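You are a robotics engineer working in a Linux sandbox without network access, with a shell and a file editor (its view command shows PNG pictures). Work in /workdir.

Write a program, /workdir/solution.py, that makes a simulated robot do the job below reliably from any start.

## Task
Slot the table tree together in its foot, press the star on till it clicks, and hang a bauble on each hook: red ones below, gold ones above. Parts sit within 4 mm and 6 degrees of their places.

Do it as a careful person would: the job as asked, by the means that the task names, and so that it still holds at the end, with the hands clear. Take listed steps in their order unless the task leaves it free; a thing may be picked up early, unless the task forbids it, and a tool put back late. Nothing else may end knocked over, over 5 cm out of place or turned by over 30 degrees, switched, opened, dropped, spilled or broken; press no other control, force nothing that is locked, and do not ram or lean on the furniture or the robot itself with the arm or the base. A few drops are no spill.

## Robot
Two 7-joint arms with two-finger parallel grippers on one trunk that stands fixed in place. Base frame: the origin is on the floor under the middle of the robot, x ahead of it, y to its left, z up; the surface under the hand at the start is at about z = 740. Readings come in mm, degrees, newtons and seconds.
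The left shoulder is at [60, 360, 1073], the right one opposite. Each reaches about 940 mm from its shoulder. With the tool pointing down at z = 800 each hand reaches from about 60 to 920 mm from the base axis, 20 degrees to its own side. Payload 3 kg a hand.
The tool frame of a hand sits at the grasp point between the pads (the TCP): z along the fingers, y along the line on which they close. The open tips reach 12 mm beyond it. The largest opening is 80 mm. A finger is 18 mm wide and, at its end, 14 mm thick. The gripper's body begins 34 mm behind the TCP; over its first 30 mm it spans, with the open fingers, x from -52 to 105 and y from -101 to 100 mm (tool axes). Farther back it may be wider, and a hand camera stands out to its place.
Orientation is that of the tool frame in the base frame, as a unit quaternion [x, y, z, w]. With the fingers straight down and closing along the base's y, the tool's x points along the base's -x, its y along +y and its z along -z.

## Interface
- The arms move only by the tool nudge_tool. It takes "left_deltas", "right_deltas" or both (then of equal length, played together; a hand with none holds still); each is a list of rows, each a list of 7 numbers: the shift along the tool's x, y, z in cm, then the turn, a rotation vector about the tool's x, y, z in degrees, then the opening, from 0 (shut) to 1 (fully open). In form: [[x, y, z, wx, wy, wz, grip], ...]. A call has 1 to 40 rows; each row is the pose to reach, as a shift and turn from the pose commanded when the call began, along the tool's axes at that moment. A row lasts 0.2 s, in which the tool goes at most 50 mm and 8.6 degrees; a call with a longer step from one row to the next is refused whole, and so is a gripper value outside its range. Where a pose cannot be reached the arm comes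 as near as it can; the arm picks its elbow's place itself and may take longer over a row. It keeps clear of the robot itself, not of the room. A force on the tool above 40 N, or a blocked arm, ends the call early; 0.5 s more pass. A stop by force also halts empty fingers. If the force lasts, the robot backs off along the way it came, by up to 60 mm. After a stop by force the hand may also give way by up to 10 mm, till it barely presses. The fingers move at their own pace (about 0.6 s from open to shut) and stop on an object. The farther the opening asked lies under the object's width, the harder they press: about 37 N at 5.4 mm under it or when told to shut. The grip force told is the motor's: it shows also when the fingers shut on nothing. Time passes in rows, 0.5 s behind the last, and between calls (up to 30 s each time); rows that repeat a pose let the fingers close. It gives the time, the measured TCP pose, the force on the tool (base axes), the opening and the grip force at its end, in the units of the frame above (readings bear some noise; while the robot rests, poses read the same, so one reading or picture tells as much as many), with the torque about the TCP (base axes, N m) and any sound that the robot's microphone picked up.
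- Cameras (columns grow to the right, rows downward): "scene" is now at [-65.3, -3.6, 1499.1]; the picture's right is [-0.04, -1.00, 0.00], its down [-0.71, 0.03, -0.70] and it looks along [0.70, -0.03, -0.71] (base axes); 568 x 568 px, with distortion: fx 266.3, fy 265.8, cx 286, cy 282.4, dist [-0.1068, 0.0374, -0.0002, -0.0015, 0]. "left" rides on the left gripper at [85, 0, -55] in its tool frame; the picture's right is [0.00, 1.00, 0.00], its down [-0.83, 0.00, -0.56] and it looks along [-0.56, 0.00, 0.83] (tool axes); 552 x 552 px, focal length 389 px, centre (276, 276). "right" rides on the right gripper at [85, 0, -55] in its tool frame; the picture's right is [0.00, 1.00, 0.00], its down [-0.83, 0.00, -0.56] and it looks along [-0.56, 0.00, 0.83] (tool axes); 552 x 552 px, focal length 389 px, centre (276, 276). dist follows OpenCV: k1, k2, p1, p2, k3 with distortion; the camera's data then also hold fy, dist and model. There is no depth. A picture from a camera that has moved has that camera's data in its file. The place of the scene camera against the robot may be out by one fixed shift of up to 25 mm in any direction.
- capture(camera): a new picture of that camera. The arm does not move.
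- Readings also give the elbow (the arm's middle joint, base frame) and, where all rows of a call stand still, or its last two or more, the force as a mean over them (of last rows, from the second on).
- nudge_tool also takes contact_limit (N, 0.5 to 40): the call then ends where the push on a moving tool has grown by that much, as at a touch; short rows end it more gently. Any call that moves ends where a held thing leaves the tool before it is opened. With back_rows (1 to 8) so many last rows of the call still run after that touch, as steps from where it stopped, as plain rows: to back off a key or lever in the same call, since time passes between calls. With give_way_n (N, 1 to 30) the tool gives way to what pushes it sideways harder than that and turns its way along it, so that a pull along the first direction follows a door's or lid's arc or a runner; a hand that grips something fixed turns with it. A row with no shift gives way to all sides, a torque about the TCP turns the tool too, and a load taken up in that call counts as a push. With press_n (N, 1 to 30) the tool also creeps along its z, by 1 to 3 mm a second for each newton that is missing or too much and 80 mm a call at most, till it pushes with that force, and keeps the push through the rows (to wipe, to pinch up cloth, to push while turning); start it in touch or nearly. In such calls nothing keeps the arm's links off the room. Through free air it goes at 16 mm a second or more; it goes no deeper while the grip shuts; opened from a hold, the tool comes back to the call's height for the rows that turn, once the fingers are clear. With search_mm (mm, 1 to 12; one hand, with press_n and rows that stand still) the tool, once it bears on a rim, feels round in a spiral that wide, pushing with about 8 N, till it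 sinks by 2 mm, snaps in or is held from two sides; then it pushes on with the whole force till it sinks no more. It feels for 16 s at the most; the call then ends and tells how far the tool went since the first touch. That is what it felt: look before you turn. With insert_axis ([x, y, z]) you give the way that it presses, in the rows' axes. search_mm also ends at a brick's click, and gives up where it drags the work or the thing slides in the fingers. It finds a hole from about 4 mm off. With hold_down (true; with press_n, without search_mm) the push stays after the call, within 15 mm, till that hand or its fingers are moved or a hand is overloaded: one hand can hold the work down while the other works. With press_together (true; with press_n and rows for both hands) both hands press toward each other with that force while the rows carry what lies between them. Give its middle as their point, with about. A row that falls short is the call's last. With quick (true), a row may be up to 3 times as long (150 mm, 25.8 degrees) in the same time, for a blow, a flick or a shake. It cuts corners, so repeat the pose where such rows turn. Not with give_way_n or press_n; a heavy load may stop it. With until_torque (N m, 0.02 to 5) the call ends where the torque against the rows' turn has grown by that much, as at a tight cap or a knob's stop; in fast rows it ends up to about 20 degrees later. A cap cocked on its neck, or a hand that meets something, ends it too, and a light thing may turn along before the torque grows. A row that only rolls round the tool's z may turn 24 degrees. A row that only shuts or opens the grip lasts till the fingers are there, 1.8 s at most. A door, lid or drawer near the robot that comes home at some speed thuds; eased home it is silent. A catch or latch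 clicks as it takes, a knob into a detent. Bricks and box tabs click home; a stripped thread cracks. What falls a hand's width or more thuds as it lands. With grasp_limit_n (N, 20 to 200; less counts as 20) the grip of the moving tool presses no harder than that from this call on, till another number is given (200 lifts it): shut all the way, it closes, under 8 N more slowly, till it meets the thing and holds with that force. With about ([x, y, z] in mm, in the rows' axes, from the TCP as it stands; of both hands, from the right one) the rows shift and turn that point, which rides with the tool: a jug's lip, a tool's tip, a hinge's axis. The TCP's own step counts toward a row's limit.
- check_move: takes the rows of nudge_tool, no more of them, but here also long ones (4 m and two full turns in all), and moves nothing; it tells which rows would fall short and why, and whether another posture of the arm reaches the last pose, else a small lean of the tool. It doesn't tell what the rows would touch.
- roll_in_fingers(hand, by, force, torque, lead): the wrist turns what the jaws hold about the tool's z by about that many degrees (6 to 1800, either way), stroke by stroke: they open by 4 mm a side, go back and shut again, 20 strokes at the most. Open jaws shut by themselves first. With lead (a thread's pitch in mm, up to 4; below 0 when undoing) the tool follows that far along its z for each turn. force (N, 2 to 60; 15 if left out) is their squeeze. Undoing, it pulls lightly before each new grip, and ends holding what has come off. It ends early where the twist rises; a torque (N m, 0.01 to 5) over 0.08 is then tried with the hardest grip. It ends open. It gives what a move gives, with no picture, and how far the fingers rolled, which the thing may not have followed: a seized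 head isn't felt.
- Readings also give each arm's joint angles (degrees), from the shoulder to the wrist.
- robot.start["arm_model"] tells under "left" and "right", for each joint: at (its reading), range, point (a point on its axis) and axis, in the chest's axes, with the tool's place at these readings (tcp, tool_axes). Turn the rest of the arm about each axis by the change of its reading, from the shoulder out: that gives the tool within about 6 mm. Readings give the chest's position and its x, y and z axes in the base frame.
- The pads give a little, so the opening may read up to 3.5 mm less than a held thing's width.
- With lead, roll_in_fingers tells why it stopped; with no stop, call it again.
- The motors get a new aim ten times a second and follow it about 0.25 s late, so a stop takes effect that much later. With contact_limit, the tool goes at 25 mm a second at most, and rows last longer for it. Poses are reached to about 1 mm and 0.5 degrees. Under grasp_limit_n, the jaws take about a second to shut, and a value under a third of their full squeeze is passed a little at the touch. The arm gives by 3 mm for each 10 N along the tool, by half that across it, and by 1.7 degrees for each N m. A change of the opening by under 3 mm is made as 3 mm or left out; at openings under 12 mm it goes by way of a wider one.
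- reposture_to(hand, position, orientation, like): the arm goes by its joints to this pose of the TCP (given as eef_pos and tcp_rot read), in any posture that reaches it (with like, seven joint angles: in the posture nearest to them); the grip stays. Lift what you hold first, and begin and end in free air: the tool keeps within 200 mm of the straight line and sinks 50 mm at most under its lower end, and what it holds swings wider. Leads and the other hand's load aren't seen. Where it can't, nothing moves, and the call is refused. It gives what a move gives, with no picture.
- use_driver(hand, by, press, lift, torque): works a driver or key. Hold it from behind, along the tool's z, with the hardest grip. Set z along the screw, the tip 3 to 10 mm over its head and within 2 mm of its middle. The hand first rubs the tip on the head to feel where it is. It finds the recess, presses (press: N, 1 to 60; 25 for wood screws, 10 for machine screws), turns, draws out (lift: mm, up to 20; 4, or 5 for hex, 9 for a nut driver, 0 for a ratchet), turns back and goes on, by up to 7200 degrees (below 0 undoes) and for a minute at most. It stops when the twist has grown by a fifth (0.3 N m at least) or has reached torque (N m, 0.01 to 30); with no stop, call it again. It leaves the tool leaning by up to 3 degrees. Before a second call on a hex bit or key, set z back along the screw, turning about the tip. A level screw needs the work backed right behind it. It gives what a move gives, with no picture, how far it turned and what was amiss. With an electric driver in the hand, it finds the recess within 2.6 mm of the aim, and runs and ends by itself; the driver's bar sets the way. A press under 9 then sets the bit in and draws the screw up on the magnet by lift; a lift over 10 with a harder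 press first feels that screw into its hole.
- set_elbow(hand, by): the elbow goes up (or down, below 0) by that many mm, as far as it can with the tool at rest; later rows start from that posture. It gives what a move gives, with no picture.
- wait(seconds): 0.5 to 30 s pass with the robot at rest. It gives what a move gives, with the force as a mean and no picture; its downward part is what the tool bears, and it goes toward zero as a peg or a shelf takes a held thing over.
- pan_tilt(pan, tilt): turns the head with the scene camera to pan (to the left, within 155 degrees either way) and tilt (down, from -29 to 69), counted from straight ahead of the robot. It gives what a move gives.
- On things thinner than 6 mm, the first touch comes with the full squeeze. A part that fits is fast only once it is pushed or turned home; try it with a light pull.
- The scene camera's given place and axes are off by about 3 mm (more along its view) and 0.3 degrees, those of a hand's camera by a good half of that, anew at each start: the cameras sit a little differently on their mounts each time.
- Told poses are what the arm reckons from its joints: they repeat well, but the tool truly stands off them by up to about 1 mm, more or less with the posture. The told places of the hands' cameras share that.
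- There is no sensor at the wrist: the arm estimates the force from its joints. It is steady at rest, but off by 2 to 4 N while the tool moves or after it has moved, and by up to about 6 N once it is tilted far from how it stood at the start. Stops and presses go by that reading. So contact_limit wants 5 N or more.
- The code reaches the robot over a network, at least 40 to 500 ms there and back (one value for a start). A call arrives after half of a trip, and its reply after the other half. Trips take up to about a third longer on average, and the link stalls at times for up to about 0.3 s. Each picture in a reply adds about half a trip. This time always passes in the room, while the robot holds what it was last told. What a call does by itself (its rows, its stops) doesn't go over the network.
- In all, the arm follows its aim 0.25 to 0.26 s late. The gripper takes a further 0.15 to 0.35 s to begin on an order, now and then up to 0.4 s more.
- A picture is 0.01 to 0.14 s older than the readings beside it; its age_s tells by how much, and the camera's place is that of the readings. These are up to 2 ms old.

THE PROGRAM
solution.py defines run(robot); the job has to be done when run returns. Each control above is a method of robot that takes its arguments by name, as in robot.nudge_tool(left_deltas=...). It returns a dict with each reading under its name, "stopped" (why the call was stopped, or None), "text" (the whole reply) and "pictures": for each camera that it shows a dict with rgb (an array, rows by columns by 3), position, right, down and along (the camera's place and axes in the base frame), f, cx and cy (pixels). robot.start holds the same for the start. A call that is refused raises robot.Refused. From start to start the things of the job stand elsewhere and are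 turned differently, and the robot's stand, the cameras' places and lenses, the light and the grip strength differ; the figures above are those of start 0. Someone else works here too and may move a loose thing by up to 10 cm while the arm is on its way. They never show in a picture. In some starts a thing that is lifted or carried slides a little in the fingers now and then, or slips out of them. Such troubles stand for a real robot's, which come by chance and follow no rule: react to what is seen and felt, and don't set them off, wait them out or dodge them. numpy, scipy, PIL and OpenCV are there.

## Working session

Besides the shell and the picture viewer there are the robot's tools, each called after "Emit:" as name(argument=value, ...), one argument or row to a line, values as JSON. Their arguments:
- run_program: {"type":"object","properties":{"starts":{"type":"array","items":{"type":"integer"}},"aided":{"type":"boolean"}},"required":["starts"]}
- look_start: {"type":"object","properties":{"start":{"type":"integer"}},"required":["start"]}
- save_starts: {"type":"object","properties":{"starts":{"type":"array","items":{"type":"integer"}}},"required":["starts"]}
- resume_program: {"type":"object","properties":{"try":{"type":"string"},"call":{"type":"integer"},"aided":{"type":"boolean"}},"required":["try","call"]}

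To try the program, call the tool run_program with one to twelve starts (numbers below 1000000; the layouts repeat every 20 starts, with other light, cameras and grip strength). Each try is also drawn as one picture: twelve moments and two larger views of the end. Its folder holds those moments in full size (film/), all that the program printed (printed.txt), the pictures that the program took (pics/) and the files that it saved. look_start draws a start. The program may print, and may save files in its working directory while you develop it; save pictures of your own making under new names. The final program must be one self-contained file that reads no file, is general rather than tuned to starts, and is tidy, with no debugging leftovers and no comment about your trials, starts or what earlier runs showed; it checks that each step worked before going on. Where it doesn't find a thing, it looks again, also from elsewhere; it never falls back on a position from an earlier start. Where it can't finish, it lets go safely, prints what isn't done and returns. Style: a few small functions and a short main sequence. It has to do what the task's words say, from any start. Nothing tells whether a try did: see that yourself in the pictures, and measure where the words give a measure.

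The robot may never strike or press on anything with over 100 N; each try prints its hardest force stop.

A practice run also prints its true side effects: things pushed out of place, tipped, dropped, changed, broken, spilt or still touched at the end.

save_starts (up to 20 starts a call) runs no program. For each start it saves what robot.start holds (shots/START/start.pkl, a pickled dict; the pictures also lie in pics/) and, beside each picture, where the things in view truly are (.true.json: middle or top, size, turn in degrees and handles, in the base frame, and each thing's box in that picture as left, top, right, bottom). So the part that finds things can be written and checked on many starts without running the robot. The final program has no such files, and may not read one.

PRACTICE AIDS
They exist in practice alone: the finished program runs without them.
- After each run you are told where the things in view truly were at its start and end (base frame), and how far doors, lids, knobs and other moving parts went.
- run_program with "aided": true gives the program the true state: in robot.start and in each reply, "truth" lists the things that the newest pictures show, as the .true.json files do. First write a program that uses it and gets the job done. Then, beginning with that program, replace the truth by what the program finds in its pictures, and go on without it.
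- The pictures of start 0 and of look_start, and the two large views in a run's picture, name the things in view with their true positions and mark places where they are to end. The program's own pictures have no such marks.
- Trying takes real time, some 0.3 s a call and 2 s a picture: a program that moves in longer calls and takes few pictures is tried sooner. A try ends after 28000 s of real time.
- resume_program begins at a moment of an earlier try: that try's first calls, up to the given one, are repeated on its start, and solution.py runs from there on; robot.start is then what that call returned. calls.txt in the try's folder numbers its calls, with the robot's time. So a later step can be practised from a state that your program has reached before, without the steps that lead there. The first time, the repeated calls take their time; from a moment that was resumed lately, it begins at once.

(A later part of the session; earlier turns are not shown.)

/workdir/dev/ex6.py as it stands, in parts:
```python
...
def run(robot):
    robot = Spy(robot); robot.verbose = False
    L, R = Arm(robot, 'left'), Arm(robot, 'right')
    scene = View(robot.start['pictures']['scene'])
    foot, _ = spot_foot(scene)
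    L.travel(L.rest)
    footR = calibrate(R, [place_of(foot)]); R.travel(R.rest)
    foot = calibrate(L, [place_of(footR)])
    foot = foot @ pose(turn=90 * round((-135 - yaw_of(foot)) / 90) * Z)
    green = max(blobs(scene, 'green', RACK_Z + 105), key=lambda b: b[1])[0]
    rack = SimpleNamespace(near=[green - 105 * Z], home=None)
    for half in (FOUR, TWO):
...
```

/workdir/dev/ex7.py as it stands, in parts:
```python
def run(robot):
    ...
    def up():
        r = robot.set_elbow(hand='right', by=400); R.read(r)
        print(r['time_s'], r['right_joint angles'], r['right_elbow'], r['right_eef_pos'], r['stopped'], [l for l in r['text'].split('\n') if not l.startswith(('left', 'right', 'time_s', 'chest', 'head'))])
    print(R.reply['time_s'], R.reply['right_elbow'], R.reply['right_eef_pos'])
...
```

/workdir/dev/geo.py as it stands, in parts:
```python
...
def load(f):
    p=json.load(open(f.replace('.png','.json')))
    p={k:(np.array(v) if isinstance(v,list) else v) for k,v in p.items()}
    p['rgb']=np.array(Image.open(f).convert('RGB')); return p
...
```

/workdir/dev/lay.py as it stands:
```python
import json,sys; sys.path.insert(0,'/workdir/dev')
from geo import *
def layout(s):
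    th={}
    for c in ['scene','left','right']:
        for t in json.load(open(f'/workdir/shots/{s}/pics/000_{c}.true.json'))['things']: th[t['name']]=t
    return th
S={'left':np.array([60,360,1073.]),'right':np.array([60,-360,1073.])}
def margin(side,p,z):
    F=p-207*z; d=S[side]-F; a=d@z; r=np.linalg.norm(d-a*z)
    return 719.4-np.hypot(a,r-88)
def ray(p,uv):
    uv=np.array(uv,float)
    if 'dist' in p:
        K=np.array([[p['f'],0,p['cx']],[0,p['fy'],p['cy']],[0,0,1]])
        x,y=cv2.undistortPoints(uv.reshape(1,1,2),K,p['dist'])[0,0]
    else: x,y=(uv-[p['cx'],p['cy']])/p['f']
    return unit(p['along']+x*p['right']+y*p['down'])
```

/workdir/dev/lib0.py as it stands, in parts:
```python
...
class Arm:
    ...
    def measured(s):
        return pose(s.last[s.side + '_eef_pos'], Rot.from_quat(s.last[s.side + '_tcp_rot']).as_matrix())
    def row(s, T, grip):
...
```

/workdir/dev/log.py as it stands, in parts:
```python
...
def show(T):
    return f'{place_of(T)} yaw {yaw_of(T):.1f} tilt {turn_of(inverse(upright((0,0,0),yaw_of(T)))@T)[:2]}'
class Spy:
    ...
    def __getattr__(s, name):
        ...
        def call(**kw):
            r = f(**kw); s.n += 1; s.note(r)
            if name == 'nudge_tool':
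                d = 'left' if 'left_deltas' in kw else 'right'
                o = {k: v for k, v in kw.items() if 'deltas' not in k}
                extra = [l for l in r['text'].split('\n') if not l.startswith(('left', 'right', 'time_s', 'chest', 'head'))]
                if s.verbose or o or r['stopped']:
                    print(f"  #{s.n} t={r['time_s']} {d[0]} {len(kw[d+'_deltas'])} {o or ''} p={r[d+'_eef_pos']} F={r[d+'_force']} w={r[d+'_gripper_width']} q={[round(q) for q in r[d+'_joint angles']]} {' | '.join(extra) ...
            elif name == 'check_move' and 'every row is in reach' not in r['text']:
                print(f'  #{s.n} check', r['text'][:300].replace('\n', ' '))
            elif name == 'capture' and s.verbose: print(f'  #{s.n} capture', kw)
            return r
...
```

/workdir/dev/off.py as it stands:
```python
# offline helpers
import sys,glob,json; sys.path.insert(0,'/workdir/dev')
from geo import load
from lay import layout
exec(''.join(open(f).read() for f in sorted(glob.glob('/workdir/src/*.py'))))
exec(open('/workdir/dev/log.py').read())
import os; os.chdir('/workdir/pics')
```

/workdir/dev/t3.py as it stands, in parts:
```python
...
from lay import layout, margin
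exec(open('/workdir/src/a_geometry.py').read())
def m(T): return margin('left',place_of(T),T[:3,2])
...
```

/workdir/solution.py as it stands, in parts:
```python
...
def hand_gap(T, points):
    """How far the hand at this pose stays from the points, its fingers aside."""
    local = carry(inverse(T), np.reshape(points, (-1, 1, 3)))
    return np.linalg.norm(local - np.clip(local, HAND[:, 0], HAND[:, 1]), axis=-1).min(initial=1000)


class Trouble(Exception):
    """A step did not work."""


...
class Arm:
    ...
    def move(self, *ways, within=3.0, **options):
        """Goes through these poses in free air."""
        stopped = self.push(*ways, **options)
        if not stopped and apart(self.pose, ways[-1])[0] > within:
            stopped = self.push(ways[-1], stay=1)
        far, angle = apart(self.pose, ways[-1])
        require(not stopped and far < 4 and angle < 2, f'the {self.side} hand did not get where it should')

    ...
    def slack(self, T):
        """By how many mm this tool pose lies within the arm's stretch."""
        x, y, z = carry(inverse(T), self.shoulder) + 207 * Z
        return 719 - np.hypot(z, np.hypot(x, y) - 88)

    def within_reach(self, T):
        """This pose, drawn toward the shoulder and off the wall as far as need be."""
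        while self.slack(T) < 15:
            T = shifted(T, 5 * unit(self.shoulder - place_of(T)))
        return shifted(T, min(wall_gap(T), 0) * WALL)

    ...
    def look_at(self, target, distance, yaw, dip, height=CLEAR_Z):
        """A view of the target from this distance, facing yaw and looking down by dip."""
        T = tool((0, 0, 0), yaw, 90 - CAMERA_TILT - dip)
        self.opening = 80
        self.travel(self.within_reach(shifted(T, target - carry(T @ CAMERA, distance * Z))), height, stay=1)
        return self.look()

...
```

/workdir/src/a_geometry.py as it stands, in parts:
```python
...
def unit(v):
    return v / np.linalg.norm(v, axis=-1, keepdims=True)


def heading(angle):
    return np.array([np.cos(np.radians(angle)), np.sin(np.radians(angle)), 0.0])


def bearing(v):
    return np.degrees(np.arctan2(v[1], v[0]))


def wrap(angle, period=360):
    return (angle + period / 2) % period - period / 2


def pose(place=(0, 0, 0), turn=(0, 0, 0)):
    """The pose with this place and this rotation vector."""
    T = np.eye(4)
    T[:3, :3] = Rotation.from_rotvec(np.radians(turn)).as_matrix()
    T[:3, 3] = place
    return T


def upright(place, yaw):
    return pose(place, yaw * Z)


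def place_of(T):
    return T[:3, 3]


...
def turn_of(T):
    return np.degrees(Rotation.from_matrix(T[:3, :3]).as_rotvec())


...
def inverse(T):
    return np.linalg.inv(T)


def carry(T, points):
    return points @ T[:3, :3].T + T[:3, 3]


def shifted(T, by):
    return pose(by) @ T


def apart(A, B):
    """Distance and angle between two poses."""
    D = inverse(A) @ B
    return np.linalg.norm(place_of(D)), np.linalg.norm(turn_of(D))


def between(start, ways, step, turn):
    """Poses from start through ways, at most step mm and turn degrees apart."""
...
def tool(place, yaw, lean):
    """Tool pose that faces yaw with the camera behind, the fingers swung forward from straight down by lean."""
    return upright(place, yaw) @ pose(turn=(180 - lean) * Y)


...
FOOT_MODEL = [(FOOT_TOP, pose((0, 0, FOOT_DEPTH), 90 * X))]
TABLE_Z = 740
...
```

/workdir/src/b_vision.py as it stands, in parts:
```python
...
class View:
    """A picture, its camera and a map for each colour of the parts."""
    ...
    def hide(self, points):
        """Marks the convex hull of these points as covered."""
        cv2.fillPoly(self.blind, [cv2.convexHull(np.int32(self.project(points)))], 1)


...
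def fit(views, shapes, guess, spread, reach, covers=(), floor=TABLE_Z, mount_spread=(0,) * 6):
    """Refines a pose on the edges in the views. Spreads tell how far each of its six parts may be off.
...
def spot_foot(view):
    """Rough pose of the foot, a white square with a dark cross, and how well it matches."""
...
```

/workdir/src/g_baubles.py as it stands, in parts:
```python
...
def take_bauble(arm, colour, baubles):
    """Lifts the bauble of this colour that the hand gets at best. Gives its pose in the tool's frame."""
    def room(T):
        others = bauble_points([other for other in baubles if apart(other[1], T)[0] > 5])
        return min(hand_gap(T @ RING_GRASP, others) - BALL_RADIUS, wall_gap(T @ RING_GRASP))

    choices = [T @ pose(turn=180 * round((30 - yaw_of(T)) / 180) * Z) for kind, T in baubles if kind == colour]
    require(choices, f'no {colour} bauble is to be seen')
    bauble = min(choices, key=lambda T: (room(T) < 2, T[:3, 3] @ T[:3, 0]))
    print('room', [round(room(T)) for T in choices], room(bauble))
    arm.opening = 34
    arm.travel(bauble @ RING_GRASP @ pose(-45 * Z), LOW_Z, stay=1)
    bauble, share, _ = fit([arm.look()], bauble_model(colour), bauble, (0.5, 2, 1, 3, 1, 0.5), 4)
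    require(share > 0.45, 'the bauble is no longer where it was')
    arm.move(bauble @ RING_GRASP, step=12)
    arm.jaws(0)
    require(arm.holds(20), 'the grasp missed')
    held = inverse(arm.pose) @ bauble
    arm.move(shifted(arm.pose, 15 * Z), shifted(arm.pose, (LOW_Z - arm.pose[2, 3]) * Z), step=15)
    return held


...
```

```bash
cd /workdir && cat > src/c_arm.py <<'EOF'
# ---------------------------------------------------------------- the arms

CLEAR_Z, LOW_Z = TABLE_Z + 290, TABLE_Z + 130
PLAIN_POSTURE = [0, -45, 0, 160, 0, 55, 10]
CAMERA_TILT = 34.3
CAMERA = pose((85, 0, -55), -CAMERA_TILT * Y) @ pose(turn=90 * Z)
FINGER = np.array([(x, y, z) for x in (-11, 11) for y, z in ((-2, 14), (17, 14), (-2, -34), (32, -15), (32, -34))])

# Opposite corners of the boxes that hold the gripper's body, its camera, the box across from that, and the wrist.
HAND = np.array([((-21, -102, -100), (21, 102, -34)), ((21, -15, -85), (105, 15, -48)),
                 ((-52, -12, -80), (-21, 12, -46)), ((-42, -42, -272), (42, 42, -100))])
HAND_EDGES = np.array([corner for low, high in HAND for corner in itertools.product(
    (low[0], high[0]), (low[1], high[1]), np.linspace(low[2], high[2], 5))])

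# The way to the wall behind the table, and how far the hand may go that way at each height: reels and a shelf stand out.
WALL, WALL_LIMIT = heading(-44), ((1055, 1095, 1320, 1390), (750, 645, 645, 500))


def wall_gap(T):
    points = carry(T, HAND_EDGES)
    return np.min(np.interp(points[:, 2], *WALL_LIMIT) - points @ WALL)


def off_wall(T):
    return shifted(T, min(wall_gap(T), 0) * WALL)


def hand_gap(T, points):
    """How far the hand at this pose stays from the points, its fingers aside."""
    local = carry(inverse(T), np.reshape(points, (-1, 1, 3)))
    return np.linalg.norm(local - np.clip(local, HAND[:, 0], HAND[:, 1]), axis=-1).min(initial=1000)


class Trouble(Exception):
    """A step did not work."""


def require(condition, message):
    if not condition:
        raise Trouble(message)


class Arm:
    """One arm with its hand camera. While it carries a thing, held is that thing's pose in the tool's frame."""

    def __init__(self, robot, side):
        self.robot, self.side = robot, side
        sign = 1 if side == 'left' else -1
        self.shoulder, self.middle_yaw = np.array([60, 360 * sign, 1073]), -75 * sign
        self.rest = tool((370, 310 * sign, 1050), 0, 10)
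        self.mount, self.opening, self.held, self.heard = pose(), 80, None, ''
        self.read(robot.start)

    def read(self, reply):
        turn = Rotation.from_quat(reply[self.side + '_tcp_rot']).as_rotvec()
        self.pose = pose(reply[self.side + '_eef_pos'], np.degrees(turn))
        self.width, self.joints = reply[self.side + '_gripper_width'], reply[self.side + '_joint angles']
        self.heard += ''.join(line for line in reply['text'].splitlines() if line.startswith('heard'))
        if self.width < 1.5:
            self.held = None
        return reply.get('stopped')

    def rows(self, poses):
        steps = [inverse(self.pose) @ T for T in poses]
        return {self.side + '_deltas': [[*(place_of(D) / 10).tolist(), *turn_of(D).tolist(), self.opening / 80]
                                        for D in steps]}

    def push(self, *ways, step=40, turn=8, stay=0, **options):
        """Goes through these poses, or as far as it gets. Tells why it was stopped, if it was."""
        poses = between(self.pose, ways, step, turn) + [ways[-1]] * stay
        for first in range(0, len(poses), 40):
            if stopped := self.read(self.robot.nudge_tool(**self.rows(poses[first:first + 40]), **options)):
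                return stopped

    def move(self, *ways, **options):
        """Goes through these poses in free air."""
        stopped = self.push(*ways, **options)
        if not stopped and apart(self.pose, ways[-1])[0] > 3:
            stopped = self.push(ways[-1], stay=1)
        far, angle = apart(self.pose, ways[-1])
        require(not stopped, stopped)
        require(far < 4 and angle < 2, f'the {self.side} hand did not get where it should')

    def jaws(self, opening):
        self.opening = opening
        self.push(self.pose, stay=3)

    def slack(self, T):
        """By how many mm this tool pose lies within the arm's stretch."""
        x, y, z = carry(inverse(T), self.shoulder) + 207 * Z
        return 719 - np.hypot(z, np.hypot(x, y) - 88)

    def roll(self, T):
        """How far this tool pose is turned from the middle of the wrist's range."""
        return wrap(bearing(T[:3, 1]) - 90 - self.middle_yaw)

    def facing(self, T):
        return bearing(place_of(T) - self.shoulder)

    def within_reach(self, T):
        """This pose, drawn toward the shoulder and off the wall as far as need be."""
        while self.slack(T) < 15:
            T = shifted(T, 5 * unit(self.shoulder - place_of(T)))
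        return off_wall(T)

    def route(self, goal, height=CLEAR_Z):
        """Poses that lead to the goal by way of this height, clear of the wall."""
        a, b = (self.within_reach(shifted(T, (height - T[2, 3]) * Z)) if T[2, 3] < height else T
                for T in (self.pose, goal))
        middle = tool((place_of(a) + place_of(b)) / 2, self.middle_yaw + (self.roll(a) + self.roll(b)) / 2, 0)
        ways = [a, self.within_reach(middle), b] if abs(self.roll(a) - self.roll(b)) > 140 else [a, b]
        return [off_wall(T) for T in between(self.pose, [*ways, goal], 38, 7.5)]

    def can_follow(self, poses):
        poses = poses[::-1][::len(poses) // 40 + 1][::-1]
        return 'every row is in reach' in self.robot.check_move(**self.rows(poses))['text']

    def can_reach(self, *ways):
        return (min(min(self.slack(T) - 8, wall_gap(T)) for T in ways) > 0
                and self.can_follow(self.route(ways[0]) + list(ways[1:])))

    def go_home(self):
        """Goes to the rest pose and untwists the arm there."""
        path = self.route(self.rest)
        if not self.can_follow(path):
            path = self.route(shifted(self.pose, place_of(self.rest) - place_of(self.pose)))
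        stopped = self.push(*path)
        require(not stopped, stopped)
        if apart(self.pose, self.rest)[1] > 5 or np.abs(np.subtract(self.joints, PLAIN_POSTURE)).max() > 35:
            stopped = self.read(self.robot.reposture_to(
                hand=self.side, position=place_of(self.rest).tolist(), like=PLAIN_POSTURE,
                orientation=Rotation.from_matrix(self.rest[:3, :3]).as_quat().tolist()))
            require(not stopped, stopped)

    def travel(self, goal, height=CLEAR_Z, then=(), **options):
        """Goes to a pose by way of this height, in a posture from which it can go on through further poses."""
        if not self.can_follow([*self.route(goal, height), *then]):
            self.go_home()
        self.move(*self.route(goal, height), stay=1, **options)

    def look(self):
        view = View(self.robot.capture(camera=self.side)['pictures'][self.side], self.mount)
        for side in (1, -1):
            view.hide(carry(self.pose, (FINGER + self.width / 2 * Y) * (1, side, 1)))
        return view

    def look_at(self, target, distance, yaw, dip, height=CLEAR_Z):
        """A view of the target from this distance, facing yaw and looking down by dip."""
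        T = tool((0, 0, 0), yaw, 90 - CAMERA_TILT - dip)
        self.opening = 80 if self.held is None else 0
        self.travel(self.within_reach(shifted(T, target - carry(T @ CAMERA, distance * Z))), height)
        return self.look()

    def take(self, thing, shapes, grasp, opening, width, height=CLEAR_Z, then=()):
        """Makes sure from close by that a thing is at this pose, comes in along the fingers and shuts them on it."""
        aside = 20 * np.sign(wrap(self.facing(thing) - self.middle_yaw) - self.roll(thing @ grasp))
        peek = turned(thing @ grasp @ pose(-60 * Z), aside, place_of(thing))
        self.opening = opening
        self.travel(self.within_reach(peek), height, [thing @ grasp @ pose(-45 * Z), thing @ grasp, *then])
        seen, share, _ = fit([self.look()], shapes, thing, (0.3, 0.3, 0.3, 0, 0, 0), 4)
        require(share > 0.35 and apart(seen, thing)[0] < 4, 'it is no longer where it was seen')
        self.move(thing @ grasp @ pose(-45 * Z), thing @ grasp, step=12)
        self.jaws(0)
        if not width - 3.5 < self.width < width + 1.5:
            self.let_go(opening)
            raise Trouble('the grasp missed')
        self.held = inverse(self.pose) @ thing

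    def let_go(self, opening, away=None):
        self.jaws(opening)
        self.held = None
        self.move(self.pose @ pose(-45 * Z) if away is None else shifted(self.pose, away), step=15)


EOF
python - <<'EOF'
p='/workdir/src/a_geometry.py'; s=open(p).read()
s=s.replace('''def apart(A, B):''','''def turned(T, angle, pivot):
    """This pose, turned about the upright through the pivot."""
    return upright(pivot, angle) @ shifted(T, -pivot)


def apart(A, B):''')
open(p,'w').write(s)
EOF
cat > /tmp/t.py <<'EOF'
exec(open('/workdir/dev/off.py').read())
mount=pose([-0.1,0.3,-1.2],[-0.15,-0.06,0.03])
for f in sorted(glob.glob('/workdir/runs/022_start0/pics/*right.png'))[-7:-4]+sorted(glob.glob('/workdir/runs/017_start0/pics/*right.png'))[-7:-4]+sorted(glob.glob('/workdir/runs/017_start0/pics/*left.png'))[-6:]:
    v=View(load(f),mount); T,sc=spot_foot(v); print(f[-24:],round(sc,2),show(T)); fit([v],FOOT_MODEL,T,(8,8,0,0,0,5),8)
EOF
python /tmp/t.py
```

```text
tart0/pics/149_right.png 0.13 [970. 270. 746.] yaw 45.0 tilt [0. 0.]
  fit1 white n=1 share=0.20 [969.5 269.7 746. ] yaw 46.1 tilt [0. 0.]
tart0/pics/151_right.png 0.17 [545. 355. 746.] yaw 0.0 tilt [0. 0.]
  fit2 white n=1 share=0.00 [545. 355. 746.] yaw 0.0 tilt [0. 0.]
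tart0/pics/154_right.png 0.19 [705.   12.5 746. ] yaw 35.0 tilt [0. 0.]
  fit3 white n=1 share=0.21 [696.3   5.1 746. ] yaw 36.2 tilt [0. 0.]
tart0/pics/094_right.png 0.13 [730. -50. 746.] yaw 15.0 tilt [0. 0.]
  fit4 white n=1 share=0.53 [731.8 -47.1 746. ] yaw 16.1 tilt [0. 0.]
tart0/pics/096_right.png 0.15 [540. 355. 746.] yaw 0.0 tilt [0. 0.]
  fit5 white n=1 share=0.00 [540. 355. 746.] yaw 0.0 tilt [0. 0.]
tart0/pics/098_right.png 0.2 [710.    7.5 746. ] yaw 20.0 tilt [0. 0.]
  fit6 white n=1 share=0.22 [716.5   6.5 746. ] yaw 16.2 tilt [0. 0.]
start0/pics/054_left.png 0.22 [730.  -47.5 746. ] yaw 15.0 tilt [0. 0.]
  fit7 white n=1 share=0.54 [729.9 -46.9 746. ] yaw 16.3 tilt [0. 0.]
start0/pics/056_left.png 0.32 [730.  -47.5 746. ] yaw 15.0 tilt [0. 0.]
  fit8 white n=1 share=0.70 [729.9 -47.5 746. ] yaw 16.1 tilt [0. 0.]
start0/pics/059_left.png 0.24 [730.  -47.5 746. ] yaw 15.0 tilt [0. 0.]
  fit9 white n=1 share=0.58 [729.9 -47.2 746. ] yaw 16.0 tilt [0. 0.]
start0/pics/061_left.png 0.17 [955.  -52.5 746. ] yaw 55.0 tilt [0. 0.]
  fit10 white n=1 share=0.19 [952.6 -59.6 746. ] yaw 50.2 tilt [0. 0.]
start0/pics/064_left.png 0.12 [862.5 387.5 746. ] yaw 45.0 tilt [0. 0.]
  fit11 white n=1 share=0.17 [859.9 388.8 746. ] yaw 45.0 tilt [0. 0.]
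start0/pics/066_left.png 0.2 [732.5 -52.5 746. ] yaw 20.0 tilt [0. 0.]
  fit12 white n=1 share=0.54 [730.2 -49.1 746. ] yaw 16.1 tilt [0. 0.]
```

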